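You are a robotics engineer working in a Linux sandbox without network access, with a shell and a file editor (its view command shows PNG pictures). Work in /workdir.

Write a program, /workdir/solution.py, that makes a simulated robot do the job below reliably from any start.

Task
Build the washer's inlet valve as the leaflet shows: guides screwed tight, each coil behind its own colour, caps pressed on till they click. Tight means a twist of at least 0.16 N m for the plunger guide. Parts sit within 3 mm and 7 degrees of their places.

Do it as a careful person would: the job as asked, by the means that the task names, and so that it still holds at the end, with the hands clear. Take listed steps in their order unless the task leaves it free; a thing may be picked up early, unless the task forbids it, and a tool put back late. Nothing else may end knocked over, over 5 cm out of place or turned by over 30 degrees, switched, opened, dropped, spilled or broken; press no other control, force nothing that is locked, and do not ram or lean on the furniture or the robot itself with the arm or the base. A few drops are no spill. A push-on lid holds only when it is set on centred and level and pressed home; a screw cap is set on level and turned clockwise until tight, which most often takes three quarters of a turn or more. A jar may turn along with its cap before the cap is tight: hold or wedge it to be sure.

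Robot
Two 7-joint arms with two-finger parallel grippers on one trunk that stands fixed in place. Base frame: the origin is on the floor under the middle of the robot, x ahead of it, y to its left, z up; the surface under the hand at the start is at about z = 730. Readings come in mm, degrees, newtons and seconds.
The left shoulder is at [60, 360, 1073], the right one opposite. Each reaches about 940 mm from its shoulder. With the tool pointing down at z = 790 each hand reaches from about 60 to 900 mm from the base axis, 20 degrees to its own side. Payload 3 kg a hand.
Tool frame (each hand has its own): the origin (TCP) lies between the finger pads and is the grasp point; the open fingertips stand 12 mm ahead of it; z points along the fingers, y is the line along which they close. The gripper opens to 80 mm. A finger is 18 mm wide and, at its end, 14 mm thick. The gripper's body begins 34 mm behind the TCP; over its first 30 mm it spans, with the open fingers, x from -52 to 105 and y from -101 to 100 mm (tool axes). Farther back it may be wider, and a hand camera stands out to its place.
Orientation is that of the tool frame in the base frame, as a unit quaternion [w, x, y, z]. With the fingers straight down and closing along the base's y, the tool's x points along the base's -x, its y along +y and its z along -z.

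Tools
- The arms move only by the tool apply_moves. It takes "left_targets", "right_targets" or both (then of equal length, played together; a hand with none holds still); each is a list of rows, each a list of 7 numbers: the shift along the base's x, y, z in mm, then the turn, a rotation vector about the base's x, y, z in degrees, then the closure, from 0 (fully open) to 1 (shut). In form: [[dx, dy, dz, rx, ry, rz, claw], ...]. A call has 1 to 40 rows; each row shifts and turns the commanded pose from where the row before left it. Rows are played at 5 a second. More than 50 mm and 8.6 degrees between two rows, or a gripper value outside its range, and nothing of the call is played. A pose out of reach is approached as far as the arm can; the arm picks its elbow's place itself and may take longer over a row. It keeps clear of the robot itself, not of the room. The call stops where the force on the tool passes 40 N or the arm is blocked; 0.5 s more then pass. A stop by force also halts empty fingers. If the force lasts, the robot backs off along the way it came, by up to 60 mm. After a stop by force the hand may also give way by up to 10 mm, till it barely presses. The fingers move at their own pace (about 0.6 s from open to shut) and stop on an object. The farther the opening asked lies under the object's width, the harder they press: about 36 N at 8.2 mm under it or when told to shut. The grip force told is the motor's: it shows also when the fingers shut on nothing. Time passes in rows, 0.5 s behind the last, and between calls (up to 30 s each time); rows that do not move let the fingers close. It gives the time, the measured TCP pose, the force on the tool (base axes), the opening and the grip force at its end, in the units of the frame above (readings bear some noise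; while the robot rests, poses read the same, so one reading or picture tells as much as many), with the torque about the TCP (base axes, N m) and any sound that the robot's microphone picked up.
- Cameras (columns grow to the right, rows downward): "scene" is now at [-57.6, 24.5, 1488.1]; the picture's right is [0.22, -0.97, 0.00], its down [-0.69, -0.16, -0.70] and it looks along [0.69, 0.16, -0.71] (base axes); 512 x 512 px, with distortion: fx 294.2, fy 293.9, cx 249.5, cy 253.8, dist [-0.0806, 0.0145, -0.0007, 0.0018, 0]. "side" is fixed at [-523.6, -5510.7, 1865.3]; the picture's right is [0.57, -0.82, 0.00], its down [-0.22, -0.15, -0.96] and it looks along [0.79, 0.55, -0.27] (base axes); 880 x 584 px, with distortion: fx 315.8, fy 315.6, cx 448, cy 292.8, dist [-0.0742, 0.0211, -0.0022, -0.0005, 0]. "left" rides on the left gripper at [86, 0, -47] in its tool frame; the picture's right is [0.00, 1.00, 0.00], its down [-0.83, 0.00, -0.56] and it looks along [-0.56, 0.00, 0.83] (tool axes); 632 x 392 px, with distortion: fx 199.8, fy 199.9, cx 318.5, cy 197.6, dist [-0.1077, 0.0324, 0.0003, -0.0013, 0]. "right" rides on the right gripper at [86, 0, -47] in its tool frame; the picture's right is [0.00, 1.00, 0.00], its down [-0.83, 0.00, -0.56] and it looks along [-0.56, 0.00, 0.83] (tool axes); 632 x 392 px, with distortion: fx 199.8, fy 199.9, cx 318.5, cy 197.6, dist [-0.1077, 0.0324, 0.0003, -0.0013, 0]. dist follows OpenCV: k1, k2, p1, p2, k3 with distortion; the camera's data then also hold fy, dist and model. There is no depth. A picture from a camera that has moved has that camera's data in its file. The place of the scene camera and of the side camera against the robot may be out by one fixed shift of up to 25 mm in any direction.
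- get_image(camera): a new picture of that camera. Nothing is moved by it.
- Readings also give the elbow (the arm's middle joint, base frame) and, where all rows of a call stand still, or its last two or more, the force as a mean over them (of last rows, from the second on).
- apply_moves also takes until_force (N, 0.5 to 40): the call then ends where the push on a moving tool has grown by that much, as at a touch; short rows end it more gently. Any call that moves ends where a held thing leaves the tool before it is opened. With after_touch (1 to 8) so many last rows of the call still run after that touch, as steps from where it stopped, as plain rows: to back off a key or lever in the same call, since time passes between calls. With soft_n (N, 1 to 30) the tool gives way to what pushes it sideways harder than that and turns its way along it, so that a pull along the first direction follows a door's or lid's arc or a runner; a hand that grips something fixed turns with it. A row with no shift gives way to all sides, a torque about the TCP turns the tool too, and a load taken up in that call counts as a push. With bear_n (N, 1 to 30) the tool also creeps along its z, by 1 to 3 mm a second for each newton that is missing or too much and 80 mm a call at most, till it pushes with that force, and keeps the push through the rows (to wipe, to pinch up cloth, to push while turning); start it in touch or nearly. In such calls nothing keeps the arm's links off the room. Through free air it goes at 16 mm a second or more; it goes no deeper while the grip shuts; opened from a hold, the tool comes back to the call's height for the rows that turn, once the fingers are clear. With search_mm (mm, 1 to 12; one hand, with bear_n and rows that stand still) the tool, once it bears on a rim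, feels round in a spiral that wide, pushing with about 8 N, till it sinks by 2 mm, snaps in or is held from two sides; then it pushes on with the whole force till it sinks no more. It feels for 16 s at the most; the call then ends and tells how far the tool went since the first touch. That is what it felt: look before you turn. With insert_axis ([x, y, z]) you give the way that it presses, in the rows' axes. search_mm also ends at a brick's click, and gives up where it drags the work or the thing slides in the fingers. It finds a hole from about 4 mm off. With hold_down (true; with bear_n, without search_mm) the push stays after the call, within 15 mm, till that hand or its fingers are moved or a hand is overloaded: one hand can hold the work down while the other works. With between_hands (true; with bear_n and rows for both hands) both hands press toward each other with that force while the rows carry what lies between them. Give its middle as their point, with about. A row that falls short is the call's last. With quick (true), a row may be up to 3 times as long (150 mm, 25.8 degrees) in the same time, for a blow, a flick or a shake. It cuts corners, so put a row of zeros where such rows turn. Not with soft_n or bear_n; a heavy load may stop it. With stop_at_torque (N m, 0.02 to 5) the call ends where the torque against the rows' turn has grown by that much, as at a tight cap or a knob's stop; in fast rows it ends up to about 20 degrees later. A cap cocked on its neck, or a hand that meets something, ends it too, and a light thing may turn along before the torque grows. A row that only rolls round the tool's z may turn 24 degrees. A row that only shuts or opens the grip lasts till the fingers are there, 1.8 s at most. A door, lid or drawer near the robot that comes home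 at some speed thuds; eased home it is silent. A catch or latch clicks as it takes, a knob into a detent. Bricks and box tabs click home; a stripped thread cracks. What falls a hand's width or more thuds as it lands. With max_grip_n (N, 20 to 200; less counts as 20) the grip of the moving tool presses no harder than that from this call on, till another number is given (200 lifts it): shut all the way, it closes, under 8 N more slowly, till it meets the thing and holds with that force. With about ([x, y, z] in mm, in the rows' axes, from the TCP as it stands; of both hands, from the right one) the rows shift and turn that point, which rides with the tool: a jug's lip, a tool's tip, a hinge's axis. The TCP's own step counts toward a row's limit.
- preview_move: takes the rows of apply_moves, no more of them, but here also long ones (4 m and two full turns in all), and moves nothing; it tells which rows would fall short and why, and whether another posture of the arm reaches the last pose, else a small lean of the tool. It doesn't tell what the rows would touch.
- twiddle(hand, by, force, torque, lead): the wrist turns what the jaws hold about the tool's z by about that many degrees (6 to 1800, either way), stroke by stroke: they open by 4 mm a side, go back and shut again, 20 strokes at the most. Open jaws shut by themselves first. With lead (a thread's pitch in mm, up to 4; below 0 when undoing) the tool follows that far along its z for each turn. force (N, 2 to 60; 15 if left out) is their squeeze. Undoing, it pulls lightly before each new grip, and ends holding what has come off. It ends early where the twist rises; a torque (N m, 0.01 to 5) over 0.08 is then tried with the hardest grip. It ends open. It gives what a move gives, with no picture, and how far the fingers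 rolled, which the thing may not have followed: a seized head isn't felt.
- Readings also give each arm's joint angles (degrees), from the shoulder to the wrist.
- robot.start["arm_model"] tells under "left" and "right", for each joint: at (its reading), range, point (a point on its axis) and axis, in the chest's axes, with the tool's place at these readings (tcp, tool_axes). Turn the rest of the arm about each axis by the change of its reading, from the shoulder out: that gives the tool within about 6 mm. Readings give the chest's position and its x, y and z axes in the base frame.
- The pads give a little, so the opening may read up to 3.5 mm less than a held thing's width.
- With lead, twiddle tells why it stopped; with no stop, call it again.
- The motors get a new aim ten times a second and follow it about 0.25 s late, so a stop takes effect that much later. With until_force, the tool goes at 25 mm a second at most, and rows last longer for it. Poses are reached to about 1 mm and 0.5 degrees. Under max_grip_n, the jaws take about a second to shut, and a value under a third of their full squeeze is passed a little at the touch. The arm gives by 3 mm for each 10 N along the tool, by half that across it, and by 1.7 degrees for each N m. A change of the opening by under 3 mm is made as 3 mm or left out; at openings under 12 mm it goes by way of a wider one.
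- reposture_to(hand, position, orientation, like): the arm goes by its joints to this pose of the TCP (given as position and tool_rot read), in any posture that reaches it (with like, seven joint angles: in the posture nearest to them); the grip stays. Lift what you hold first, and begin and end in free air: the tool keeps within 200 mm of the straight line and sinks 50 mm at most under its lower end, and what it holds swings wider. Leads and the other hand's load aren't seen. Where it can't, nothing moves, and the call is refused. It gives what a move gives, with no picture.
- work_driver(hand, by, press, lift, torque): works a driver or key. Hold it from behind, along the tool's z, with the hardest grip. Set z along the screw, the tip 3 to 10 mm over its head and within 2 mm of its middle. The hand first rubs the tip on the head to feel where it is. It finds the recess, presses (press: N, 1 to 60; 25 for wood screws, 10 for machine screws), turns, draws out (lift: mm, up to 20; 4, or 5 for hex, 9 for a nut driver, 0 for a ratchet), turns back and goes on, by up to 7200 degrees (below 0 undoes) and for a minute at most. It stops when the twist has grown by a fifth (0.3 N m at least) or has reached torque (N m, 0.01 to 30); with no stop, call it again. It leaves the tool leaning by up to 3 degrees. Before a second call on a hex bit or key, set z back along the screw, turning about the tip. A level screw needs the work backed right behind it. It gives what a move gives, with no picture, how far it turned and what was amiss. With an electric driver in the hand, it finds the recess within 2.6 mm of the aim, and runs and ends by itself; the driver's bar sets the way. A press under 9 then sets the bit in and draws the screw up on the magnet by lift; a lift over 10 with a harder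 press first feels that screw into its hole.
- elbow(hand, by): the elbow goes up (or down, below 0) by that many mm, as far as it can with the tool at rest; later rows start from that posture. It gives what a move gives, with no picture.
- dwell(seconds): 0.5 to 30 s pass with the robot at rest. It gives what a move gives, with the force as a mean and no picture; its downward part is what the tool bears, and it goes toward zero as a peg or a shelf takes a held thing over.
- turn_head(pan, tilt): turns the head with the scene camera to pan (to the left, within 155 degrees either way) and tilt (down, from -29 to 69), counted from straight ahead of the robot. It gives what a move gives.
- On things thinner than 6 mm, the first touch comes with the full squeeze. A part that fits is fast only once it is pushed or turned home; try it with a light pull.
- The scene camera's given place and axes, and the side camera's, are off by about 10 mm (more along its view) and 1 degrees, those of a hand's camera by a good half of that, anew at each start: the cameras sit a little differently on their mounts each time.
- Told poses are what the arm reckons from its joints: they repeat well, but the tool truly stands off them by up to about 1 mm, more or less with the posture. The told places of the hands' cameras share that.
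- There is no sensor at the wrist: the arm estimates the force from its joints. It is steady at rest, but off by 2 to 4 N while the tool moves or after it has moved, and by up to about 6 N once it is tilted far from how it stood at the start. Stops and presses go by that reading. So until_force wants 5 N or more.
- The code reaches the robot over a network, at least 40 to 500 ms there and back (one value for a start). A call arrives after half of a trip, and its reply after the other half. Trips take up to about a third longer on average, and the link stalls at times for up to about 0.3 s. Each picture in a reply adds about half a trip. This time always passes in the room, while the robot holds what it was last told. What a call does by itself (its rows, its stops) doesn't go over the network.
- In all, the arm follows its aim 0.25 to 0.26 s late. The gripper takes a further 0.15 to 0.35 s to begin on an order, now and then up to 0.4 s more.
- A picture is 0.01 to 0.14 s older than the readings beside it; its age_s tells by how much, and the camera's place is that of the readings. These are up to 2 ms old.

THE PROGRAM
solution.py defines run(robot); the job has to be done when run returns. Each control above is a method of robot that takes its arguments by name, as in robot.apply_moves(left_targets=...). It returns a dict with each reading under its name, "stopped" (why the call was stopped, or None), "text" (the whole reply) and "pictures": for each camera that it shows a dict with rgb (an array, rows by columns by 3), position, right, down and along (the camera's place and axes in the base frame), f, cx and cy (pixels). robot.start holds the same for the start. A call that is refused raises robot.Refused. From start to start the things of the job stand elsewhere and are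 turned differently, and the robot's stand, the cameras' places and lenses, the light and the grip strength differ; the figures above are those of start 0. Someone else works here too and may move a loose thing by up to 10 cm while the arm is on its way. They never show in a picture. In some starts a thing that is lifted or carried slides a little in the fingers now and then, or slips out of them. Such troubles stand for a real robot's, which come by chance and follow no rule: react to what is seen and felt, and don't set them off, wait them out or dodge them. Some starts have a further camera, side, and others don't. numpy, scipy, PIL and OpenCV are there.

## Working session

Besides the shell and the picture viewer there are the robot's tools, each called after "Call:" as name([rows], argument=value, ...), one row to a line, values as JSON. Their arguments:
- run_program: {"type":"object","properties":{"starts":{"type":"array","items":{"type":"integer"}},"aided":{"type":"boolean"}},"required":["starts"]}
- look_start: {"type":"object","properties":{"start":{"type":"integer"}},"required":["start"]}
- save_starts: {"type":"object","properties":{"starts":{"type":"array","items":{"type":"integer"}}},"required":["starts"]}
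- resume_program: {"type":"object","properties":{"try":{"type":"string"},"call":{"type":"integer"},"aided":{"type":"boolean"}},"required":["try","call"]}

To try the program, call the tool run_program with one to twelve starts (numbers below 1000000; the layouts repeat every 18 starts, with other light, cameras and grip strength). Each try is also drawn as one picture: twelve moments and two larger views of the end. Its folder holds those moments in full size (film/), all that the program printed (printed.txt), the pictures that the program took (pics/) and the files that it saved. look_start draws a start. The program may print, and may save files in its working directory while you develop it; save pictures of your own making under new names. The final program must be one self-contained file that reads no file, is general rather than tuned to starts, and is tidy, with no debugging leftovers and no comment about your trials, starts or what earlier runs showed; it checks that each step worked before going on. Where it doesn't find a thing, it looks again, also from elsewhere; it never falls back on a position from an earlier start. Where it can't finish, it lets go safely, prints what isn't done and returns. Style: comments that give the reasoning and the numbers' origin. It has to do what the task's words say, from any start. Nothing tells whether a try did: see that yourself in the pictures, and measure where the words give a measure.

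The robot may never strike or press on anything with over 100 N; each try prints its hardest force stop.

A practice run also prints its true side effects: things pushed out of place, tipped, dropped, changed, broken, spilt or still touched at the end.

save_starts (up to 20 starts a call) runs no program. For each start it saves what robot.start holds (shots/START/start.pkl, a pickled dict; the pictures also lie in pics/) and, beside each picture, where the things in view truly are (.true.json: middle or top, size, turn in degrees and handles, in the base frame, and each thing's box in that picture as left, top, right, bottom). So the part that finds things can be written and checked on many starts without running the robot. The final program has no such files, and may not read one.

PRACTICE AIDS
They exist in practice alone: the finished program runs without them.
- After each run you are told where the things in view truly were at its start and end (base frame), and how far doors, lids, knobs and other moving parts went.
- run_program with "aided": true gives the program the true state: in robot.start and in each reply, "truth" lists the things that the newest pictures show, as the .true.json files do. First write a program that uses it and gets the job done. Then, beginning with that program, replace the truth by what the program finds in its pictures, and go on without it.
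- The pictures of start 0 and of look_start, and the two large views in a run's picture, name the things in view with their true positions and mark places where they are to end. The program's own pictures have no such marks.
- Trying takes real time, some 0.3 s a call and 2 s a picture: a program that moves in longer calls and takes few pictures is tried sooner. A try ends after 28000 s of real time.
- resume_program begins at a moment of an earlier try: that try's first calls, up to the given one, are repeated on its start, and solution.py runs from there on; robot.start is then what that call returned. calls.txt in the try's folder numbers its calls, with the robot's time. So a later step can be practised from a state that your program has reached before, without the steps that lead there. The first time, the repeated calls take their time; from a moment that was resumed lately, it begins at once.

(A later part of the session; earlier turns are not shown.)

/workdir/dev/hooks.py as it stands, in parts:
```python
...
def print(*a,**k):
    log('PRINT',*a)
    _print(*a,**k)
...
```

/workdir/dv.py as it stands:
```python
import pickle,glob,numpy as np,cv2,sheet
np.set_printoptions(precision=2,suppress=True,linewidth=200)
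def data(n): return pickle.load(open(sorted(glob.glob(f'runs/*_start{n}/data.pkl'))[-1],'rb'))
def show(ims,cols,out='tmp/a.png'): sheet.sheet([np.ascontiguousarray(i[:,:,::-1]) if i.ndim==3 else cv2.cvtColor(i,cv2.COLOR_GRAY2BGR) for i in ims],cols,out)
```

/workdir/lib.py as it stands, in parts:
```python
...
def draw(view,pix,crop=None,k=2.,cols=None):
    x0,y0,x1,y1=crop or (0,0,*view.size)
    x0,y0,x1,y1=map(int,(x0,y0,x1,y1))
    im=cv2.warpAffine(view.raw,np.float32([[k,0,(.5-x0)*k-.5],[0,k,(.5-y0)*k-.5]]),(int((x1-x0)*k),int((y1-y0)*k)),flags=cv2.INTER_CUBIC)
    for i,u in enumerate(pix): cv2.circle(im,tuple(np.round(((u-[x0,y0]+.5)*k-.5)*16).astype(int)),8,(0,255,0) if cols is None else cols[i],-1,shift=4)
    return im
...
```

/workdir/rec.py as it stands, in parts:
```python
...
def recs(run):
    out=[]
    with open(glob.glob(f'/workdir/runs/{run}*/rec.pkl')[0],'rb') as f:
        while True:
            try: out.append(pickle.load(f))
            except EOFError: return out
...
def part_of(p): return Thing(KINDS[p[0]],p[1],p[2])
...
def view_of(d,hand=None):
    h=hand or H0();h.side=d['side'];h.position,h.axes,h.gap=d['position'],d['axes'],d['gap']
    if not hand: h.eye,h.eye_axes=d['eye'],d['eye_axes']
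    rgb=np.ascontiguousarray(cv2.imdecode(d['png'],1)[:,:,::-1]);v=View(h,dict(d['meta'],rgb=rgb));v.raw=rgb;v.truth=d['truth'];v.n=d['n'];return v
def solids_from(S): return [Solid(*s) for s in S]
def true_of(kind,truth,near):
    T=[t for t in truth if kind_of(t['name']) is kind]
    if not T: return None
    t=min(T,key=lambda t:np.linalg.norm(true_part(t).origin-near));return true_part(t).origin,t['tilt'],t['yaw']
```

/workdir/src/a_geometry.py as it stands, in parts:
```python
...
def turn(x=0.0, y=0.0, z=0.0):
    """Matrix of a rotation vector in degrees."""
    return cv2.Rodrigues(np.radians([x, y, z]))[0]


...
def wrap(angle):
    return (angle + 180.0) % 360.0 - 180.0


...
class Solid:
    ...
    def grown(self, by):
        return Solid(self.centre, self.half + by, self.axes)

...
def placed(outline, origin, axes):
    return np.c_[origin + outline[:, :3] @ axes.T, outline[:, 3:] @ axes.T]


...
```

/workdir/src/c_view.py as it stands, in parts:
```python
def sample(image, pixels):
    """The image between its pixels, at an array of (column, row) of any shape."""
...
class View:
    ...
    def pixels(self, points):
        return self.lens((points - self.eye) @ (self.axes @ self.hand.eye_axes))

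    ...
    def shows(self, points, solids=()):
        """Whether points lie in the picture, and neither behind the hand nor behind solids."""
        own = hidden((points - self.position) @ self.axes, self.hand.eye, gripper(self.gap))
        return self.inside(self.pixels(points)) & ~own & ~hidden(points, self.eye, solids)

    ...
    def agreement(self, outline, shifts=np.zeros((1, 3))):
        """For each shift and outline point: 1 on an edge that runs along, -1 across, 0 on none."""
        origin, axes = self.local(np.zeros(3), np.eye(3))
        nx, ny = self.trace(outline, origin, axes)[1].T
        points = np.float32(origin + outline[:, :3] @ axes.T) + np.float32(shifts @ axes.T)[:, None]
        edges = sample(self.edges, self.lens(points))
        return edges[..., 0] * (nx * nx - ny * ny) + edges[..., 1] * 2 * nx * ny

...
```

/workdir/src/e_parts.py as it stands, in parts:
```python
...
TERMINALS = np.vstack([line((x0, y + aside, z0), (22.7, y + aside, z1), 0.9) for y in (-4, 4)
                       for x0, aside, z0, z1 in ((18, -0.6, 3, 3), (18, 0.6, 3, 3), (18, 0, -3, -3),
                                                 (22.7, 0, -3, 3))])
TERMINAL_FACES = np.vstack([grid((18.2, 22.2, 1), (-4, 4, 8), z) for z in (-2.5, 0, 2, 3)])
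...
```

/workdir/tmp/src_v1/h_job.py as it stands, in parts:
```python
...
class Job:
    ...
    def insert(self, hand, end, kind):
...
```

```bash
cd /workdir && cat dev/sum.py && cat dev/f.sh && python3 dev/sum.py 022 | cut -c1-220 | head -150
```

```text
"""compact summary of run logs: failures, stops, sounds, reach problems"""
import sys,glob,re
for run in sys.argv[1:]:
  for d in sorted(glob.glob(f'/workdir/runs/{run}*')):
    L=open(d+'/log.txt').read().split('\n');print('==',d.split('/')[-1],L[-2][:40]);what='';out=[]
    for l in L:
        m=re.match(r'\[(\d+) (\d+)s\] +(.*)',l)
        if not m:
            if l.strip(): out.append('\n'+l[:160])
            continue
        n,t,s=m.groups()
        if s.startswith('plan'): what=s.split()[1][:4]+(' NONE' if s.endswith('None') else '');out.append(f'\n{n} {s[:70]}') if s.endswith('None') else 0
        elif s.startswith('PRINT'): out.append(f'\n{n} {s[6:150]}\n  ')
        elif s.startswith('search'): out.append(f'[{n} '+' '.join(s.split()[:7])+']')
        elif 'search_mm' in s: out.append(f'{n}:{what}:SEARCH')
        elif re.search("'until_force': (6|10|12)",s) and 'STOP' in s: out.append(f'{n}:{what}:touch{re.search(r"z ([0-9]+)",s).group(1)}')
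        elif 'stop_at_torque\': 0.3' in s and 'STOP' in s: out.append(f'{n}:tq')
        elif 'stop_at_torque' in s and 'torque grew' in s or 'heard: snap' in s and 'until_force' in s: pass
        elif s.startswith(('l repos','r repos')): out.append('R')
        elif re.match(r'[lr] (apply|repos|elbow)',s): out.append(f'\n{n} {what} '+re.sub(r' M \[.*?\]','',s)[:230]+'\n  ')
    print(' ',' '.join(out).replace('\n   \n','\n'))
f () 
{ 
    awk -v a=$2 -v b=$3 '{n=substr($1,2)+0; if(n>=a&&n<=b) print}' runs/$1/log.txt | sed 's/locate_valve valve body/LV/; s/the force on the tool changed by as much as was asked/touch/' | grep -v "LV v" | cut -c1-${4:-170}
}
== 022_start38 [596 1448s] end
  [34 search 16 fitted 0 views 16 39s] [43 search 16 fitted 0 views 20 49s] 73:diap:touch794 
82 plan diaphragm [-13.2 361.5   0.4] 1s None 94:diap:touch758 95:diap:touch758 113:diap:touch765 114:diap:touch765 129:diap:touch791 130:diap:touch791 195:guid:touch829 246:guid:touch829 
288 guide at the yellow seat: the guide isn't where it was
   [315 search 8 fitted 8 views 12 10s] [319 search 8 fitted 8 views 14 12s] R R 438:blue:touch821 R R 
589 filt l apply {'until_force': 15} z 810.7 gap 0.8 F [-0.3, -0.6, -0.6] STOP  15 the force on the tool changed by as much as was asked 
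   R
== 022_start40 [635 1667s] end
  [34 search 16 fitted 0 views 16 37s] [44 search 16 fitted 0 views 20 43s] [49 search 16 fitted 0 views 22 58s] 98:diap:touch760 
144 plun l apply {} z 839.2 gap 0.0 F [1.1, 1.1, 0.3] STOP  4 the held thing left the tool 
144 plunger at the blue seat: the left hand was stopped on its way
   [171 search 12 fitted 4 views 12 11s] [180 search 12 fitted 4 views 16 18s] [184 search 12 fitted 4 views 18 20s] 
198 plun l apply {} z 839.7 gap 0.0 F [-0.5, 0.4, 0.9] STOP  4 the held thing left the tool 
198 plunger at the blue seat: the left hand was stopped on its way
   [225 search 12 fitted 4 views 12 15s] R [235 search 12 fitted 4 views 16 21s] [240 search 12 fitted 4 views 18 20s] R R 314:guid:touch830 
362 guid l apply {} z 902.3 gap 0.0 F [1.7, 0.4, 0.4] STOP  4 the held thing left the tool 
362 guide at the blue seat: the left hand was stopped on its way
   [389 search 9 fitted 7 views 12 13s] [394 search 9 fitted 7 views 14 17s] [398 search 9 fitted 7 views 16 19s] 433:guid:touch830 
475 guide at the yellow seat: the guide isn't where it was
   R [503 search 8 fitted 8 views 12 10s] [512 search 8 fitted 8 views 16 14s] [516 search 8 fitted 8 views 18 17s] 
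525 guide at the yellow seat: the guide isn't where it was
   [553 search 8 fitted 8 views 12 10s] R [563 search 8 fitted 8 views 16 14s] [567 search 8 fitted 8 views 18 17s] 
581 guide at the yellow seat: the guide isn't where it was
   R [609 search 8 fitted 8 views 12 10s] [618 search 8 fitted 8 views 16 14s] [622 search 8 fitted 8 views 18 16s] 
631 guide at the yellow seat: the guide isn't where it was
   R
== 022_start44 [847 2093s] end
  [34 search 16 fitted 0 views 16 25s] 65:diap:touch792 66:diap:touch792 83:diap:touch793 84:diap:touch793 137:plun:touch769 138:plun:touch769 170:guid:touch829 221:guid:touch829 
263 guide at the yellow seat: the guide isn't where it was
   [290 search 8 fitted 8 views 12 9s] 322:guid:touch830 R R R 525:filt:touch809 
534 filter at the inlet: the filter at the inlet isn't in its place
   [562 search 0 fitted 15 views 12 3s] R [601 search 0 fitted 15 views 30 10s] [639 search 0 fitted 15 views 48 15s] R 
641 filter at the inlet: no filter is in sight
   [666 search 0 fitted 15 views 12 3s] [704 search 0 fitted 15 views 30 9s] [742 search 0 fitted 15 views 48 15s] R 
744 filter at the inlet: no filter is in sight
   [769 search 0 fitted 15 views 12 3s] [807 search 0 fitted 15 views 30 9s] [845 search 0 fitted 15 views 48 17s] R 
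847 filter at the inlet: no filter is in sight
  
== 022_start45 [617 1364s] end
  [34 search 16 fitted 0 views 16 28s] [38 search 16 fitted 0 views 18 28s] 
127 plan plunger [120.3  49.5  -5.2] 1s None R 242:guid:touch830 
284 guide at the yellow seat: the guide isn't where it was
   [311 search 8 fitted 8 views 12 9s] 343:guid:touch830 R 454:yell:touch826 R 475:cap:touch837 
554 filt r apply {} z 821.0 gap 27.0 F [0.4, 0.5, -1.3]  ['right hand out of reach, approached as far as the arm can: row 12 (row 12: joint 6, 7 at its end (1 is at the shoulder); short by 2.0 mm and 8.0 degrees)']
556 filt r apply {'until_force': 10} z 815.8 gap 27.0 F [1.2, -0.4, -1.3]  ['right hand out of reach, approached as far as the arm can: row 3 (row 3: joint 6, 7 at its end (1 is at the shoulder); short by 2.0 mm and 3.0 
557 filt r apply {'until_force': 10} z 813.1 gap 27.0 F [0.2, 0.8, -0.8]  ['right hand out of reach, approached as far as the arm can: row 2 (row 2: joint 6, 7 at its end (1 is at the shoulder); short by 1.0 mm and 3.0 d
558 filt r apply {'until_force': 10} z 810.2 gap 27.0 F [0.1, 0.4, -0.2]  ['right hand out of reach, approached as far as the arm can: row 2 (row 2: joint 6, 7 at its end (1 is at the shoulder); short by 2.0 mm and 3.0 d
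560 filter at the inlet: the right hand didn't arrive
563 filt r apply {} z 886.8 gap 27.0 F [-0.5, 0.2, -0.6]  ['right hand out of reach, approached as far as the arm can: row 2 (row 2: joint 6, 7 at its end (1 is at the shoulder); short by 28.0 mm and 0.0 degrees)']
   R [589 search 1 fitted 15 views 12 1s] 602:filt:touch812 
611 filt r apply {'until_force': 15} z 810.0 gap 0.0 F [0.1, -0.6, 0.6] STOP  16 the force on the tool changed by as much as was asked 
  
== 022_start46 [473 1123s] end
  [34 search 16 fitted 0 views 16 12s] [38 search 16 fitted 0 views 18 13s] 85:diap:touch793 
127 plan plunger [124.1 -73.1  -4.8] 0s None 
127 plan plunger [124.1 -73.1  -4.8] 7s None 
127 plunger at the yellow seat: the plunger is out of reach
   [154 search 11 fitted 5 views 12 6s] [158 search 11 fitted 5 views 14 7s] [162 search 11 fitted 5 views 16 8s] 
166 plan plunger [125.3 -72.7  -5.8] 1s None 197:plun:touch773 280:guid:touch831 
328 guid l apply {} z 904.0 gap 0.0 F [-0.9, 0.3, 0.4] STOP  13 the held thing left the tool 
328 guide at the yellow seat: the left hand was stopped on its way
   [355 search 8 fitted 8 views 12 6s] [360 search 8 fitted 8 views 14 8s] [364 search 8 fitted 8 views 16 9s] 
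381 guide at the yellow seat: the jaws didn't close on the guide
   [408 search 8 fitted 8 views 12 7s] [413 search 8 fitted 8 views 14 8s] [417 search 8 fitted 8 views 16 9s] 
425 guide at the yellow seat: the guide isn't where it was
   R [453 search 8 fitted 8 views 12 7s] [458 search 8 fitted 8 views 14 8s] [462 search 8 fitted 8 views 16 10s] 
470 guide at the yellow seat: the guide isn't where it was
  
== 022_start50 [753 1656s] end
  [34 search 16 fitted 0 views 16 31s] 85:diap:touch760 86:diap:touch760 221:guid:touch830 
263 guide at the yellow seat: the guide isn't where it was
   [290 search 8 fitted 8 views 12 7s] 323:guid:touch829 324:guid:touch829 
438 yellow coil at the yellow seat: the yellow coil at the yellow seat isn't in its place
   [466 search 4 fitted 11 views 12 3s] [504 search 4 fitted 11 views 30 8s] [542 search 4 fitted 11 views 48 13s] 
542 yellow coil at the yellow seat: no yellow coil is in sight
   [570 search 4 fitted 11 views 12 2s] [608 search 4 fitted 11 views 30 7s] [646 search 4 fitted 11 views 48 12s] 
646 yellow coil at the yellow seat: no yellow coil is in sight
   [674 search 4 fitted 11 views 12 3s] [712 search 4 fitted 11 views 30 8s] [750 search 4 fitted 11 views 48 12s] 
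750 yellow coil at the yellow seat: no yellow coil is in sight
  
== 022_start51 [771 1712s] end
  [34 search 16 fitted 0 views 16 35s] 
72 plan diaphragm [-215.8  359.7    1.9] 1s None 84:diap:touch758 85:diap:touch758 103:diap:touch764 104:diap:touch764 184:guid:touch830 235:guid:touch830 
277 guide at the yellow seat: the guide isn't where it was
   [304 search 8 fitted 8 views 12 6s] [309 search 8 fitted 8 views 14 8s] 340:guid:touch829 R 
456 yellow coil at the yellow seat: the yellow coil at the yellow seat isn't in its place
   [484 search 4 fitted 11 views 12 3s] [522 search 4 fitted 11 views 30 7s] [560 search 4 fitted 11 views 48 11s] 
560 yellow coil at the yellow seat: no yellow coil is in sight
   [588 search 4 fitted 11 views 12 3s] [626 search 4 fitted 11 views 30 7s] [664 search 4 fitted 11 views 48 12s] 
664 yellow coil at the yellow seat: no yellow coil is in sight
   [692 search 4 fitted 11 views 12 3s] [730 search 4 fitted 11 views 30 7s] [768 search 4 fitted 11 views 48 12s] 
768 yellow coil at the yellow seat: no yellow coil is in sight
  
== 022_start54 [736 1596s] end
  [34 search 16 fitted 0 views 16 20s] [39 search 16 fitted 0 views 18 20s] 69:diap:touch791 70:diap:touch791 87:diap:touch791 140:plun:touch773 141:plun:touch773 172:guid:touch829 
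214 guide at the blue seat: the guide isn't where it was
   R [242 search 9 fitted 7 views 12 12s] 277:guid:touch829 331:guid:touch788 347:guid:touch830 
412 red coil at the red seat: the red coil at the red seat isn't in its place
   [439 search 6 fitted 9 views 12 7s] [477 search 6 fitted 9 views 30 11s] [515 search 6 fitted 9 views 48 15s] 
515 red coil at the red seat: no red coil is in sight
   [543 search 6 fitted 9 views 12 6s] [548 search 6 fitted 9 views 14 8s] R [586 search 6 fitted 9 views 32 21s] [624 search 6 fitted 9 views 50 17s] 
624 red coil at the red seat: no red coil is in sight
   [652 search 6 fitted 9 views 12 7s] [657 search 6 fitted 9 views 14 8s] R [695 search 6 fitted 9 views 32 11s] [733 search 6 fitted 9 views 50 16s] 
733 red coil at the red seat: no red coil is in sight
  
```

```bash
cd /workdir && . dev/f.sh; f 022_start38 278 290 200; echo; f 022_start44 255 264 200; echo; f 022_start50 255 264 200; echo; f 022_start54 205 215 200; echo; f 022_start40 466 476 200;  f 022_start40 516 526 200
```

```text
[280 697s]    l apply {'stop_at_torque': 0.22} z 803.6 gap 38.2 F [-0.2, -1.1, -1.0] M [0.11, 0.13, -0.25] STOP  6 the torque grew by the amount asked 
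[284 703s]   gauge guide v1 sc 0.53 moved [ 0.   0.1 -2.4] 0.8 err [-0.8 -0.1  0.3] tilt 1/0 head -90/-105
[288 712s]   inspect guide v2 sc 0.19 moved [-1.3 -9.  -0.7] 0.5 err [ 2.1 24.8  0.1] tilt 90/90 head -6/-97
[288 712s] PRINT guide at the yellow seat: the guide isn't where it was

[255 653s]    l apply {'stop_at_torque': 0.22} z 804.5 gap 38.4 F [2.0, -0.4, -0.5] M [0.14, 0.08, -0.41] STOP  3 the torque grew by the amount asked 
[259 659s]   gauge guide v1 sc 0.44 moved [ 0.3  0.2 -2. ] 0.3 err [-0.2  0.4  0.8] tilt 0/0 head -90/-107
[263 669s]   inspect guide v2 sc 0.12 moved [ 0.5 -5.5 -0.3] 5.5 err [-9.7 26.4  0.8] tilt 90/90 head 23/-73
[263 669s] PRINT guide at the yellow seat: the guide isn't where it was

[255 603s]    l apply {'stop_at_torque': 0.22} z 803.9 gap 38.9 F [1.1, 1.4, -0.1] M [-0.07, -0.06, -0.09] STOP  3 the torque grew by the amount asked 
[259 608s]   gauge guide v1 sc 0.52 moved [ 0.1  0.1 -2.3] 0.8 err [0.2 0.7 0.4] tilt 1/0 head -90/-90
[263 617s]   inspect guide v2 sc 0.07 moved [-3.3 -3.2  0.5] 1.3 err [-26.4 -29.8   0.6] tilt 89/90 head 138/49
[263 617s] PRINT guide at the yellow seat: the guide isn't where it was

[206 449s]    l apply {'stop_at_torque': 0.22} z 804.5 gap 38.2 F [-0.8, -1.9, 0.9] M [0.08, -0.06, -0.17] STOP  7 the torque grew by the amount asked 
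[210 454s]   gauge guide v1 sc 0.53 moved [ 0.3  0.1 -2.5] 0.3 err [-0.7  0.3  0.1] tilt 0/0 head -90/-89
[214 462s]   inspect guide v2 sc 0.10 moved [-0.1 -1.2  0.3] 7.9 err [-33.1   4.2   0.4] tilt 89/90 head 87/-10
[214 462s] PRINT guide at the blue seat: the guide isn't where it was

[467 1215s]    l apply {'stop_at_torque': 0.22} z 805.1 gap 38.1 F [0.9, 0.9, 1.6] M [-0.01, 0.13, -0.01] STOP  3 the torque grew by the amount asked 
[471 1221s]   gauge guide v1 sc 0.42 moved [ 0.1  0.  -2.6] 1.1 err [ 0.1 -0.3  0.3] tilt 1/0 head -90/-69
[475 1230s]   inspect guide v2 sc 0.18 moved [0.3 3.9 0.3] 3.5 err [-256.2  108.8   -8.1] tilt 84/109 head 1/-56
[475 1230s] PRINT guide at the yellow seat: the guide isn't where it was
[516 1331s] search 8 fitted 8 views 18 17s valve [740.3  31.  740.1] 0.16 leaflet [155.7 -64.1  -7. ] 3.0
[516 1331s]      filter [-217.5 -353.3    0.3] 0.53 tilt 89 err [0.3 0.7 0.4] tilt 89/90 head -91/0
[516 1331s]      guide [-160.  -611.9    9.1] 0.33 tilt 90 err [-159.3 -612.9  -51.8] tilt 90/0 head -161/-69
[525 1369s]   inspect guide v2 sc 0.03 moved [1.7 5.  0.4] 0.6 err [-157.6 -607.9  -51.4] tilt 90/0 head -162/-69
[525 1369s] PRINT guide at the yellow seat: the guide isn't where it was
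```

```bash
cd /workdir && cat rec.py lib.py dev/ed.py 2>/dev/null || (ls; ls dev)
```

```text
from lib import *
def recs(run):
    out=[]
    with open(glob.glob(f'/workdir/runs/{run}*/rec.pkl')[0],'rb') as f:
        while True:
            try: out.append(pickle.load(f))
            except EOFError: return out
KINDS={k.name:k for k in (VALVE,BOARD,LEAFLET,DIAPHRAGM,PLUNGER,GUIDE,CAP,FILTER,*COILS.values())}
def part_of(p): return Thing(KINDS[p[0]],p[1],p[2])
class H0: pass
def view_of(d,hand=None):
    h=hand or H0();h.side=d['side'];h.position,h.axes,h.gap=d['position'],d['axes'],d['gap']
    if not hand: h.eye,h.eye_axes=d['eye'],d['eye_axes']
    rgb=np.ascontiguousarray(cv2.imdecode(d['png'],1)[:,:,::-1]);v=View(h,dict(d['meta'],rgb=rgb));v.raw=rgb;v.truth=d['truth'];v.n=d['n'];return v
def solids_from(S): return [Solid(*s) for s in S]
def true_of(kind,truth,near):
    T=[t for t in truth if kind_of(t['name']) is kind]
    if not T: return None
    t=min(T,key=lambda t:np.linalg.norm(true_part(t).origin-near));return true_part(t).origin,t['tilt'],t['yaw']
import glob,pickle,types,time,sys
exec(''.join(open(f).read() for f in sorted(glob.glob('/workdir/src/*.py'))))
from dv import data,show
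STARTS=[0,1,2]+list(range(21,36))
class FakeRobot:
    def __init__(s,start): s.start=start
def mkview(hand,v):
    hand.position,hand.axes,hand.gap=v['position'],v['axes'],v['gap'];w=View(hand,v['pic']);w.raw=v['pic']['rgb'];w.tag=v.get('tag');w.truth=v.get('truth');return w
def load(n,cal=None):
    d=data(n);H={s:Hand(FakeRobot(d['start']),s) for s in('left','right')}
    S=[]
    for s,h in H.items(): w=View(h,d['start']['pictures'][s]);w.raw=d['start']['pictures'][s]['rgb'];S.append(w)
    V=[mkview(H[v['side']],v) for v in d['views']]
    if cal:
        for s,h in H.items(): h.eye,h.eye_axes=cal[n][s][:2]
    return d,H,S,V
def draw(view,pix,crop=None,k=2.,cols=None):
    x0,y0,x1,y1=crop or (0,0,*view.size)
    x0,y0,x1,y1=map(int,(x0,y0,x1,y1))
    im=cv2.warpAffine(view.raw,np.float32([[k,0,(.5-x0)*k-.5],[0,k,(.5-y0)*k-.5]]),(int((x1-x0)*k),int((y1-y0)*k)),flags=cv2.INTER_CUBIC)
    for i,u in enumerate(pix): cv2.circle(im,tuple(np.round(((u-[x0,y0]+.5)*k-.5)*16).astype(int)),8,(0,255,0) if cols is None else cols[i],-1,shift=4)
    return im
def kind_of(name):
    for k,K in (('cap',CAP),('guide',GUIDE),('plunger',PLUNGER),*[(c+' coil',k) for c,k in COILS.items()],('filter',FILTER),('diaphragm',DIAPHRAGM)):
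        if k in name: return K
def truths(V):
    T={}
    for v in V:
        for t in [t for t in v.truth or [] if kind_of(t['name'])]: T[(t['name'],tuple(np.round(np.array(t['centre'])/1)))]=t
    return list(T.values())
def true_part(t):
    K=kind_of(t['name']);c=np.array(t['centre'],float)
    if K in COILS.values(): return Thing(K,c-2.5*turn(z=t['yaw'])[:,1],turn(z=t['yaw']+90))
    return Thing(K,c)
CAL=pickle.load(open('/workdir/tmp/cal1.pkl','rb'))
def scene(n):
    d,H,S,V=load(n,CAL);o,y=CAL[n]['bench'];return Room(Thing(VALVE,o,turn(z=y)),list(H.values())),V,truths(V)
def sub(path,old,new,count=1):
    path='/workdir/src/'+path;s=open(path).read();assert old in s,(path,old[:60]);open(path,'w').write(s.replace(old,new,count))
def cut(path,a,b,new):
    path='/workdir/src/'+path;s=open(path).read();i=s.index(a);j=s.index(b,i) if b else len(s);open(path,'w').write(s[:i]+new+s[j:])
```

```bash
cd /workdir && ls dev tmp | head -100; cat > tmp/track.py <<'E'
import sys;sys.path.insert(0,'/workdir/dev')
from rec import *
run,name=sys.argv[1:3]
seen={}
for r in recs(run):
    for v in r['views']:
        for t in v['truth']:
            if name in t['name'] and (len(sys.argv)<4 or t['tilt']>20): seen[v['n'],tuple(t['centre'])]=t
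last=None
for (n,c),t in sorted(seen.items()):
    if last!=(c,): print(n,c,t['tilt'],t['yaw'],end=' | ')
    last=(c,)
print()
E
python3 tmp/track.py 022_start38 guide l; python3 tmp/track.py 022_start54 guide l
```

```text
dev:
ed.py
exp1.py
exp2.py
exp3.py
f.sh
hooks.py
sum.py

tmp:
a.png
an.py
b.png
ba1.pkl
body_collect.py
cal0.pkl
cal0.py
cal1.pkl
cal1.py
cal2.py
coil0.py
coil1.py
coil2.py
col.py
det.py
f2.py
feas.py
gauge1.py
geo1.py
geo2.py
geo3.py
hand.py
hold1.py
hold2.py
layouts.pkl
left0.png
noise.py
o1
o2
r0.png
r1.png
r2.png
right0.png
scene0.png
scenes.png
src_v0
src_v1
valve1.py
3 (658.0, 234.0, 760.0) 90 -7.0 | 54 (654.0, 200.0, 760.0) 90 -97.0 | 
3 (659.0, 399.0, 760.0) 90 -178.0 | 3 (749.0, 288.0, 760.0) 90 79.0 | 5 (659.0, 399.0, 760.0) 90 -178.0 | 5 (749.0, 288.0, 760.0) 90 79.0 | 7 (659.0, 399.0, 760.0) 90 -178.0 | 7 (749.0, 288.0, 760.0) 90 79.0 | 9 (659.0, 399.0, 760.0) 90 -178.0 | 9 (749.0, 288.0, 760.0) 90 79.0 | 11 (659.0, 399.0, 760.0) 90 -178.0 | 11 (749.0, 288.0, 760.0) 90 79.0 | 13 (659.0, 399.0, 760.0) 90 -178.0 | 13 (749.0, 288.0, 760.0) 90 79.0 | 15 (659.0, 399.0, 760.0) 90 -178.0 | 15 (749.0, 288.0, 760.0) 90 79.0 | 17 (659.0, 399.0, 760.0) 90 -178.0 | 17 (749.0, 288.0, 760.0) 90 79.0 | 20 (659.0, 399.0, 760.0) 90 -178.0 | 20 (749.0, 288.0, 760.0) 90 79.0 | 22 (659.0, 399.0, 760.0) 90 -178.0 | 22 (749.0, 288.0, 760.0) 90 79.0 | 24 (659.0, 399.0, 760.0) 90 -178.0 | 24 (749.0, 288.0, 760.0) 90 79.0 | 26 (659.0, 399.0, 760.0) 90 -178.0 | 26 (749.0, 288.0, 760.0) 90 79.0 | 28 (659.0, 399.0, 760.0) 90 -178.0 | 28 (749.0, 288.0, 760.0) 90 79.0 | 30 (659.0, 399.0, 760.0) 90 -178.0 | 30 (749.0, 288.0, 760.0) 90 79.0 | 32 (659.0, 399.0, 760.0) 90 -178.0 | 32 (749.0, 288.0, 760.0) 90 79.0 | 34 (659.0, 399.0, 760.0) 90 -178.0 | 34 (749.0, 288.0, 760.0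) 90 79.0 | 37 (659.0, 399.0, 760.0) 90 -178.0 | 37 (749.0, 288.0, 760.0) 90 79.0 | 39 (659.0, 399.0, 760.0) 90 -178.0 | 39 (749.0, 288.0, 760.0) 90 79.0 | 43 (659.0, 399.0, 760.0) 90 -178.0 | 43 (749.0, 288.0, 760.0) 90 79.0 | 45 (659.0, 399.0, 760.0) 90 -178.0 | 45 (749.0, 288.0, 760.0) 90 79.0 | 50 (660.0, 366.0, 760.0) 90 -88.0 | 50 (782.0, 282.0, 760.0) 90 -10.0 | 56 (660.0, 366.0, 760.0) 90 -88.0 | 56 (782.0, 282.0, 760.0) 90 -10.0 | 60 (660.0, 366.0, 760.0) 90 -88.0 | 60 (782.0, 282.0, 760.0) 90 -10.0 | 62 (660.0, 366.0, 760.0) 90 -88.0 | 62 (782.0, 282.0, 760.0) 90 -10.0 | 67 (660.0, 366.0, 760.0) 90 -88.0 | 67 (782.0, 282.0, 760.0) 90 -10.0 | 74 (660.0, 366.0, 760.0) 90 -88.0 | 74 (782.0, 282.0, 760.0) 90 -10.0 | 78 (660.0, 366.0, 760.0) 90 -88.0 | 78 (782.0, 282.0, 760.0) 90 -10.0 | 80 (660.0, 366.0, 760.0) 90 -88.0 | 80 (782.0, 282.0, 760.0) 90 -10.0 | 85 (660.0, 366.0, 760.0) 90 -88.0 | 85 (782.0, 282.0, 760.0) 90 -10.0 | 92 (660.0, 366.0, 760.0) 90 -88.0 | 92 (782.0, 282.0, 760.0) 90 -10.0 | 96 (660.0, 366.0, 760.0) 90 -88.0 | 96 (782.0, 282.0, 760.0) 90 -10.0 | 98 (660.0, 366.0, 760.0) 90 -88.0 | 98 (782.0, 282.0, 760.0) 90 -10.0 | 103 (660.0, 366.0, 760.0) 90 -88.0 | 103 (782.0, 282.0, 760.0) 90 -10.0 | 108 (660.0, 366.0, 760.0) 90 -88.0 | 108 (782.0, 282.0, 760.0) 90 -10.0 | 112 (660.0, 366.0, 760.0) 90 -88.0 | 112 (782.0, 282.0, 760.0) 90 -10.0 | 114 (660.0, 366.0, 760.0) 90 -88.0 | 114 (782.0, 282.0, 760.0) 90 -10.0 | 119 (660.0, 366.0, 760.0) 90 -88.0 | 119 (782.0, 282.0, 760.0) 90 -10.0 | 124 (660.0, 366.0, 760.0) 90 -88.0 | 124 (782.0, 282.0, 760.0) 90 -10.0 | 126 (660.0, 366.0, 760.0) 90 -88.0 | 126 (782.0, 282.0, 760.0) 90 -10.0 | 128 (660.0, 366.0, 760.0) 90 -88.0 | 128 (782.0, 282.0, 760.0) 90 -10.0 | 132 (660.0, 366.0, 760.0) 90 -88.0 | 132 (782.0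, 282.0, 760.0) 90 -10.0 | 134 (660.0, 366.0, 760.0) 90 -88.0 | 134 (782.0, 282.0, 760.0) 90 -10.0 | 147 (660.0, 366.0, 760.0) 90 -88.0 | 147 (782.0, 282.0, 760.0) 90 -10.0 | 149 (660.0, 366.0, 760.0) 90 -88.0 | 149 (782.0, 282.0, 760.0) 90 -10.0 | 154 (660.0, 366.0, 760.0) 90 -88.0 | 154 (782.0, 282.0, 760.0) 90 -10.0 | 159 (660.0, 366.0, 760.0) 90 -88.0 | 159 (782.0, 282.0, 760.0) 90 -10.0 | 163 (660.0, 366.0, 760.0) 90 -88.0 | 163 (782.0, 282.0, 760.0) 90 -10.0 | 165 (660.0, 366.0, 760.0) 90 -88.0 | 165 (782.0, 282.0, 760.0) 90 -10.0 | 170 (660.0, 366.0, 760.0) 90 -88.0 | 170 (782.0, 282.0, 760.0) 90 -10.0 | 175 (660.0, 366.0, 760.0) 90 -88.0 | 175 (782.0, 282.0, 760.0) 90 -10.0 | 200 (660.0, 366.0, 760.0) 90 -88.0 | 200 (782.0, 282.0, 760.0) 90 -10.0 | 210 (660.0, 366.0, 760.0) 90 -88.0 | 210 (782.0, 282.0, 760.0) 90 -10.0 | 212 (660.0, 366.0, 760.0) 90 -88.0 | 212 (782.0, 282.0, 760.0) 90 -10.0 | 214 (660.0, 366.0, 760.0) 90 -88.0 | 214 (782.0, 282.0, 760.0) 90 -10.0 | 218 (660.0, 366.0, 760.0) 90 -88.0 | 218 (782.0, 282.0, 760.0) 90 -10.0 | 220 (660.0, 366.0, 760.0) 90 -88.0 | 220 (782.0, 282.0, 760.0) 90 -10.0 | 222 (660.0, 366.0, 760.0) 90 -88.0 | 222 (782.0, 282.0, 760.0) 90 -10.0 | 224 (660.0, 366.0, 760.0) 90 -88.0 | 224 (782.0, 282.0, 760.0) 90 -10.0 | 226 (660.0, 366.0, 760.0) 90 -88.0 | 226 (782.0, 282.0, 760.0) 90 -10.0 | 228 (660.0, 366.0, 760.0) 90 -88.0 | 228 (782.0, 282.0, 760.0) 90 -10.0 | 232 (660.0, 366.0, 760.0) 90 -88.0 | 232 (782.0, 282.0, 760.0) 90 -10.0 | 234 (660.0, 366.0, 760.0) 90 -88.0 | 234 (782.0, 282.0, 760.0) 90 -10.0 | 236 (660.0, 366.0, 760.0) 90 -88.0 | 236 (782.0, 282.0, 760.0) 90 -10.0 | 238 (660.0, 366.0, 760.0) 90 -88.0 | 238 (782.0, 282.0, 760.0) 90 -10.0 | 240 (660.0, 366.0, 760.0) 90 -88.0 | 240 (782.0, 282.0, 760.0) 90 -10.0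 | 242 (660.0, 366.0, 760.0) 90 -88.0 | 242 (782.0, 282.0, 760.0) 90 -10.0 | 245 (660.0, 366.0, 760.0) 90 -88.0 | 245 (782.0, 282.0, 760.0) 90 -10.0 | 247 (660.0, 366.0, 760.0) 90 -88.0 | 247 (782.0, 282.0, 760.0) 90 -10.0 | 254 (660.0, 366.0, 760.0) 90 -88.0 | 254 (782.0, 282.0, 760.0) 90 -10.0 | 256 (660.0, 366.0, 760.0) 90 -88.0 | 256 (782.0, 282.0, 760.0) 90 -10.0 | 268 (660.0, 366.0, 760.0) 90 -88.0 | 
```

```bash
cd /workdir && . dev/f.sh; f 022_start50 425 438 200; echo; f 022_start51 445 456 200; echo; f 022_start54 400 412 200; echo; f 022_start44 515 534 200; grep -h "terminals" runs/022*/log.txt | awk '{print $4,$(NF)}' | tr '\n' ' '
```

```text
[425 1007s]   take yellow coil v2 sc 0.78 moved [-0.4  0.1  0.8] 0.0 err [ 0.  -1.2  0.4] tilt 0/0 head -89/-90
[430 1016s]   check_hold_true_[_0.3__0.5_-1.2] yellow coil v1 sc 0.69 moved [0. 0. 1.] 0.0 err [ 0.3 -0.5 -0.2] tilt 0/0 head -90/-91
[438 1037s]   gauge yellow coil v2 sc 0.63 moved [ 0.5 -0.2  0.7] 0.8 err [-0.4 -1.3  0.2] tilt 1/0 head -90/-92
[438 1037s]   terminals -23 err [-0.4 -1.3  0.2] tilt 0/0 head -113/-92
[438 1037s] PRINT yellow coil at the yellow seat: the yellow coil at the yellow seat isn't in its place

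[447 1050s]   check_hold_true_[_0.3_-0.1_-1.3] yellow coil v1 sc 0.68 moved [0.  0.  2.2] 0.0 err [0.4 0.1 0.9] tilt 0/0 head -90/-91
[456 1073s]   gauge yellow coil v2 sc 0.61 moved [0.1 0.3 0.7] 1.1 err [0.3 0.2 1.1] tilt 1/0 head -90/-91
[456 1073s]   terminals -21 err [0.3 0.2 1.1] tilt 0/0 head -111/-91
[456 1073s] PRINT yellow coil at the yellow seat: the yellow coil at the yellow seat isn't in its place

[404 912s]   check_hold_true_[-0.7_-0.4_-0.7] red coil v1 sc 0.76 moved [0.  0.  0.8] 0.0 err [-0.2  0.5 -0.1] tilt 0/0 head -90/-90
[412 931s]   gauge red coil v2 sc 0.71 moved [-0.1 -0.3  0.9] 0.3 err [-0.7  0.5  0.4] tilt 0/0 head -90/-90
[412 931s]   terminals -138 err [-0.7  0.5  0.4] tilt 0/0 head -228/-90
[412 931s] PRINT red coil at the red seat: the red coil at the red seat isn't in its place

[518 1311s]   take filter v2 sc 0.60 moved [ 0.5 -0.5 -0.1] 0.0 err [ 0.5 -0.7 -0.2] tilt 0/0 head -90/60
[523 1321s]   check_hold_true_[0.5_0.8_0.2] filter v1 sc 0.44 moved [0.  0.  0.8] 0.0 err [ 0.7 -0.6  1.1] tilt 0/0 head -120/30
[525 1328s]    r apply {'until_force': 6} z 809.8 gap 12.0 F [-0.6, -0.2, -2.0] M [0.06, -0.08, 0.22] STOP  16 touch 
[530 1336s]   gauge filter v1 sc 0.61 moved [ 0.  -0.1  4.9] 0.3 err [-1.  -0.9  0.7] tilt 0/0 head -90/30
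[534 1344s]   gauge filter v2 sc 0.66 moved [0.7 0.2 4. ] 0.7 err [-0.3 -0.8 -0.4] tilt 1/0 head -90/30
[534 1344s] PRINT filter at the inlet: the filter at the inlet isn't in its place
-1 -91/-90 1 -89/-89 118 28/28 0 -90/-90 0 -90/-90 0 -90/-90 6 -84/-84 0 -90/-90 61 -29/-29 0 -90/-90 -2 -92/-90 2 -88/-88 1 -89/-90 -1 -91/-91 0 -90/-90 0 -90/-90 0 -90/-90 1 -89/-90 1 -89/-90 -1 -91/-92 0 -90/-90 0 -90/-90 1 -89/-90 -23 -113/-92 1 -89/-90 -1 -91/-91 0 -90/-90 1 -89/-90 1 -89/-90 -21 -111/-91 0 -90/-90 -138 -228/-90 
```

```bash
cd /workdir && cat dv.py | head -30; cat > tmp/term1.py <<'E'
from rec import *
def tscore(coil, views, solids):
    solids = solids + [solid.grown(1) for solid in coil.solids]
    outline = np.vstack([placed(TERMINALS, coil.origin, turn(z=yaw)) for yaw in range(360)])
    faces = np.array([coil.origin + TERMINAL_FACES @ turn(z=yaw).T for yaw in range(360)])
    total, count = np.zeros((2, 360)), np.full((2, 360), 8.0)
    for view in views:
        tone = sample(view.tone, view.pixels(faces))
        odd = np.linalg.norm(tone - median_filter(tone, (61, 1, 1), mode="wrap"), axis=2)
        for i, (points, score) in enumerate(((outline[:, :3], view.agreement(outline)),(faces.reshape(-1, 3), odd / (odd + 0.3)))):
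            shown = view.shows(points, solids).reshape(360, -1)
            total[i] += (score.reshape(360, -1) * shown).sum(1)
            count[i] += shown.sum(1)
    return (total/count).sum(0),count[0]-8
ims=[]
for run in sorted(glob.glob('runs/022*'))+sorted(glob.glob('runs/020*')):
  for r in recs(run[5:]):
    if r['what'] in('gauge','inspect') and 'coil' in r['part'][0] and len(r['views'])>1:
        V=[view_of(d) for d in r['views']];c=part_of(r['seen'])
        if c.tilt>8: continue
        s,n=tscore(c,V,solids_from(r['solids']));t=true_of(c.kind,[t for v in V for t in v.truth],c.origin)
        ty=int(round(t[2]+90))%360;b=s.argmax();far=np.abs(wrap(np.arange(360)-b))>12
        print(run[5:],r['what'],c.kind.name[:3],int(c.origin[0]),'err',int(wrap(b-ty)),f'best {s[b]:.2f} n {n[b]:.0f} second {s[far].max():.2f} | true {s[ty]:.2f} n {n[ty]:.0f} min n {n.min():.0f}')
        if abs(wrap(b-ty))>5:
            for v in V:
                p=v.pixels(c.origin);ims.append(draw(v,v.pixels(placed(TERMINALS,c.origin,turn(z=ty))[::6,:3]),(p[0]-70,p[1]-60,p[0]+70,p[1]+60),3))
show(ims,2) if 0 else cv2.imwrite('tmp/a.png',np.vstack([np.hstack(ims[i::2]) for i in (0,1)])[:,:,::-1])
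E
PYTHONPATH=. python3 tmp/term1.py
```

```text
import pickle,glob,numpy as np,cv2,sheet
np.set_printoptions(precision=2,suppress=True,linewidth=200)
def data(n): return pickle.load(open(sorted(glob.glob(f'runs/*_start{n}/data.pkl'))[-1],'rb'))
def show(ims,cols,out='tmp/a.png'): sheet.sheet([np.ascontiguousarray(i[:,:,::-1]) if i.ndim==3 else cv2.cvtColor(i,cv2.COLOR_GRAY2BGR) for i in ims],cols,out)Traceback (most recent call last):
  File "/workdir/tmp/term1.py", line 1, in <module>
    from rec import *
  File "/workdir/rec.py", line 1, in <module>
    from lib import *
  File "/workdir/lib.py", line 2, in <module>
    exec(''.join(open(f).read() for f in sorted(glob.glob('/workdir/src/*.py'))))
    ~~~~^^^^^^^^^^^^^^^^^^^^^^^^^^^^^^^^^^^^^^^^^^^^^^^^^^^^^^^^^^^^^^^^^^^^^^^^^
  File "<string>", line 4, in <module>
ModuleNotFoundError: No module named 'cv2'
```

```bash
cd /workdir && echo "PP=$PYTHONPATH"; PYTHONPATH=$PYTHONPATH:. python3 tmp/term1.py
```

```text
022_start38 inspect red 629 err -1 best 0.68 n 54 second 0.27 | true 0.67 n 54 min n 53
022_start38 gauge red 639 err 0 best 0.72 n 70 second 0.57 | true 0.72 n 70 min n 2
022_start38 inspect blu 465 err 0 best 1.01 n 73 second 0.55 | true 1.01 n 73 min n 54
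022_start38 gauge blu 639 err 0 best 0.85 n 74 second 0.51 | true 0.85 n 74 min n 4
022_start38 inspect yel 634 err 0 best 0.77 n 63 second 0.33 | true 0.77 n 63 min n 53
022_start38 gauge yel 639 err 0 best 0.79 n 78 second 0.64 | true 0.79 n 78 min n 3
022_start44 inspect red 616 err 0 best 0.80 n 53 second 0.40 | true 0.80 n 53 min n 53
022_start44 gauge red 641 err 0 best 0.73 n 78 second 0.47 | true 0.73 n 78 min n 6
022_start44 inspect blu 442 err 0 best 1.08 n 84 second 0.48 | true 1.08 n 84 min n 54
022_start44 gauge blu 641 err 0 best 0.69 n 75 second 0.46 | true 0.69 n 75 min n 3
022_start44 inspect yel 635 err -2 best 0.56 n 53 second 0.28 | true 0.51 n 53 min n 53
022_start44 gauge yel 641 err 0 best 0.69 n 73 second 0.60 | true 0.69 n 73 min n 2
022_start45 inspect red 629 err 1 best 0.89 n 54 second 0.41 | true 0.83 n 55 min n 53
022_start45 gauge red 638 err 0 best 1.04 n 78 second 0.55 | true 1.04 n 78 min n 3
022_start45 inspect blu 459 err 0 best 0.82 n 55 second 0.36 | true 0.82 n 55 min n 54
022_start45 gauge blu 639 err 0 best 0.93 n 75 second 0.54 | true 0.93 n 75 min n 0
022_start45 inspect yel 634 err 0 best 0.87 n 58 second 0.30 | true 0.87 n 58 min n 54
022_start45 gauge yel 639 err 1 best 0.93 n 68 second 0.64 | true 0.92 n 70 min n 3
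022_start50 inspect red 729 err 1 best 0.83 n 54 second 0.35 | true 0.71 n 54 min n 53
022_start50 gauge red 739 err 1 best 0.80 n 66 second 0.58 | true 0.79 n 69 min n 15
022_start50 inspect blu 559 err 0 best 0.73 n 54 second 0.32 | true 0.73 n 54 min n 53
022_start50 gauge blu 740 err 0 best 0.89 n 74 second 0.55 | true 0.89 n 74 min n 5
022_start50 inspect yel 734 err 1 best 0.80 n 57 second 0.31 | true 0.80 n 55 min n 53
022_start50 gauge yel 740 err -21 best 0.76 n 81 second 0.73 | true 0.73 n 70 min n 4
022_start51 inspect red 679 err 1 best 0.77 n 54 second 0.35 | true 0.69 n 54 min n 53
022_start51 gauge red 689 err 0 best 0.89 n 78 second 0.47 | true 0.89 n 78 min n 4
022_start51 inspect blu 509 err 0 best 0.76 n 55 second 0.41 | true 0.76 n 55 min n 53
022_start51 gauge blu 690 err 1 best 0.69 n 75 second 0.55 | true 0.67 n 75 min n 1
022_start51 inspect yel 684 err 1 best 0.62 n 54 second 0.23 | true 0.60 n 55 min n 53
022_start51 gauge yel 690 err -20 best 0.63 n 84 second 0.62 | true 0.62 n 74 min n 2
022_start54 inspect red 729 err 0 best 0.76 n 54 second 0.32 | true 0.76 n 54 min n 54
022_start54 gauge red 738 err -138 best 0.54 n 10 second 0.51 | true 0.51 n 58 min n 3
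020_start36 inspect red 729 err 1 best 0.81 n 56 second 0.34 | true 0.80 n 55 min n 50
020_start36 gauge red 734 err 0 best 0.74 n 58 second 0.47 | true 0.74 n 58 min n 3
020_start36 inspect blu 583 err 1 best 0.70 n 60 second 0.33 | true 0.62 n 62 min n 53
020_start36 gauge blu 735 err 1 best 0.86 n 68 second 0.42 | true 0.78 n 67 min n 3
020_start36 inspect yel 735 err 2 best 0.83 n 55 second 0.32 | true 0.71 n 53 min n 42
020_start36 gauge yel 736 err 2 best 0.62 n 68 second 0.43 | true 0.51 n 64 min n 4
020_start37 inspect red 779 err 0 best 0.69 n 54 second 0.35 | true 0.69 n 54 min n 53
020_start37 inspect red 595 err 1 best 0.83 n 57 second 0.37 | true 0.78 n 57 min n 53
020_start37 gauge red 781 err 0 best 0.56 n 60 second 0.49 | true 0.56 n 60 min n 3
020_start37 inspect blu 630 err 0 best 1.15 n 84 second 0.52 | true 1.15 n 84 min n 53
020_start37 inspect blu 630 err 0 best 1.15 n 84 second 0.50 | true 1.15 n 84 min n 52
020_start37 gauge blu 779 err 1 best 0.59 n 59 second 0.43 | true 0.56 n 59 min n 9
020_start37 inspect yel 784 err -1 best 0.68 n 42 second 0.26 | true 0.67 n 42 min n 42
020_start37 gauge yel 778 err 1 best 0.74 n 54 second 0.65 | true 0.69 n 55 min n 29
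020_start43 inspect red 579 err 1 best 0.85 n 54 second 0.37 | true 0.78 n 55 min n 53
020_start43 gauge red 588 err 1 best 0.92 n 79 second 0.52 | true 0.92 n 81 min n 0
020_start43 inspect blu 409 err 0 best 0.70 n 53 second 0.27 | true 0.70 n 53 min n 51
020_start43 gauge blu 592 err 0 best 0.87 n 75 second 0.49 | true 0.87 n 75 min n 3
020_start43 inspect yel 584 err 1 best 0.85 n 55 second 0.31 | true 0.82 n 55 min n 53
020_start43 gauge yel 590 err 0 best 0.92 n 73 second 0.70 | true 0.92 n 73 min n 2
020_start48 inspect red 729 err 1 best 0.86 n 57 second 0.35 | true 0.85 n 58 min n 53
020_start48 gauge red 736 err 0 best 0.95 n 62 second 0.58 | true 0.95 n 62 min n 18
020_start48 inspect blu 559 err 0 best 0.85 n 55 second 0.36 | true 0.85 n 55 min n 52
020_start48 gauge blu 736 err 1 best 0.90 n 74 second 0.44 | true 0.86 n 74 min n 4
020_start48 inspect yel 721 err 0 best 0.87 n 78 second 0.40 | true 0.87 n 78 min n 54
020_start48 gauge yel 736 err 2 best 0.56 n 70 second 0.50 | true 0.52 n 71 min n 0
```

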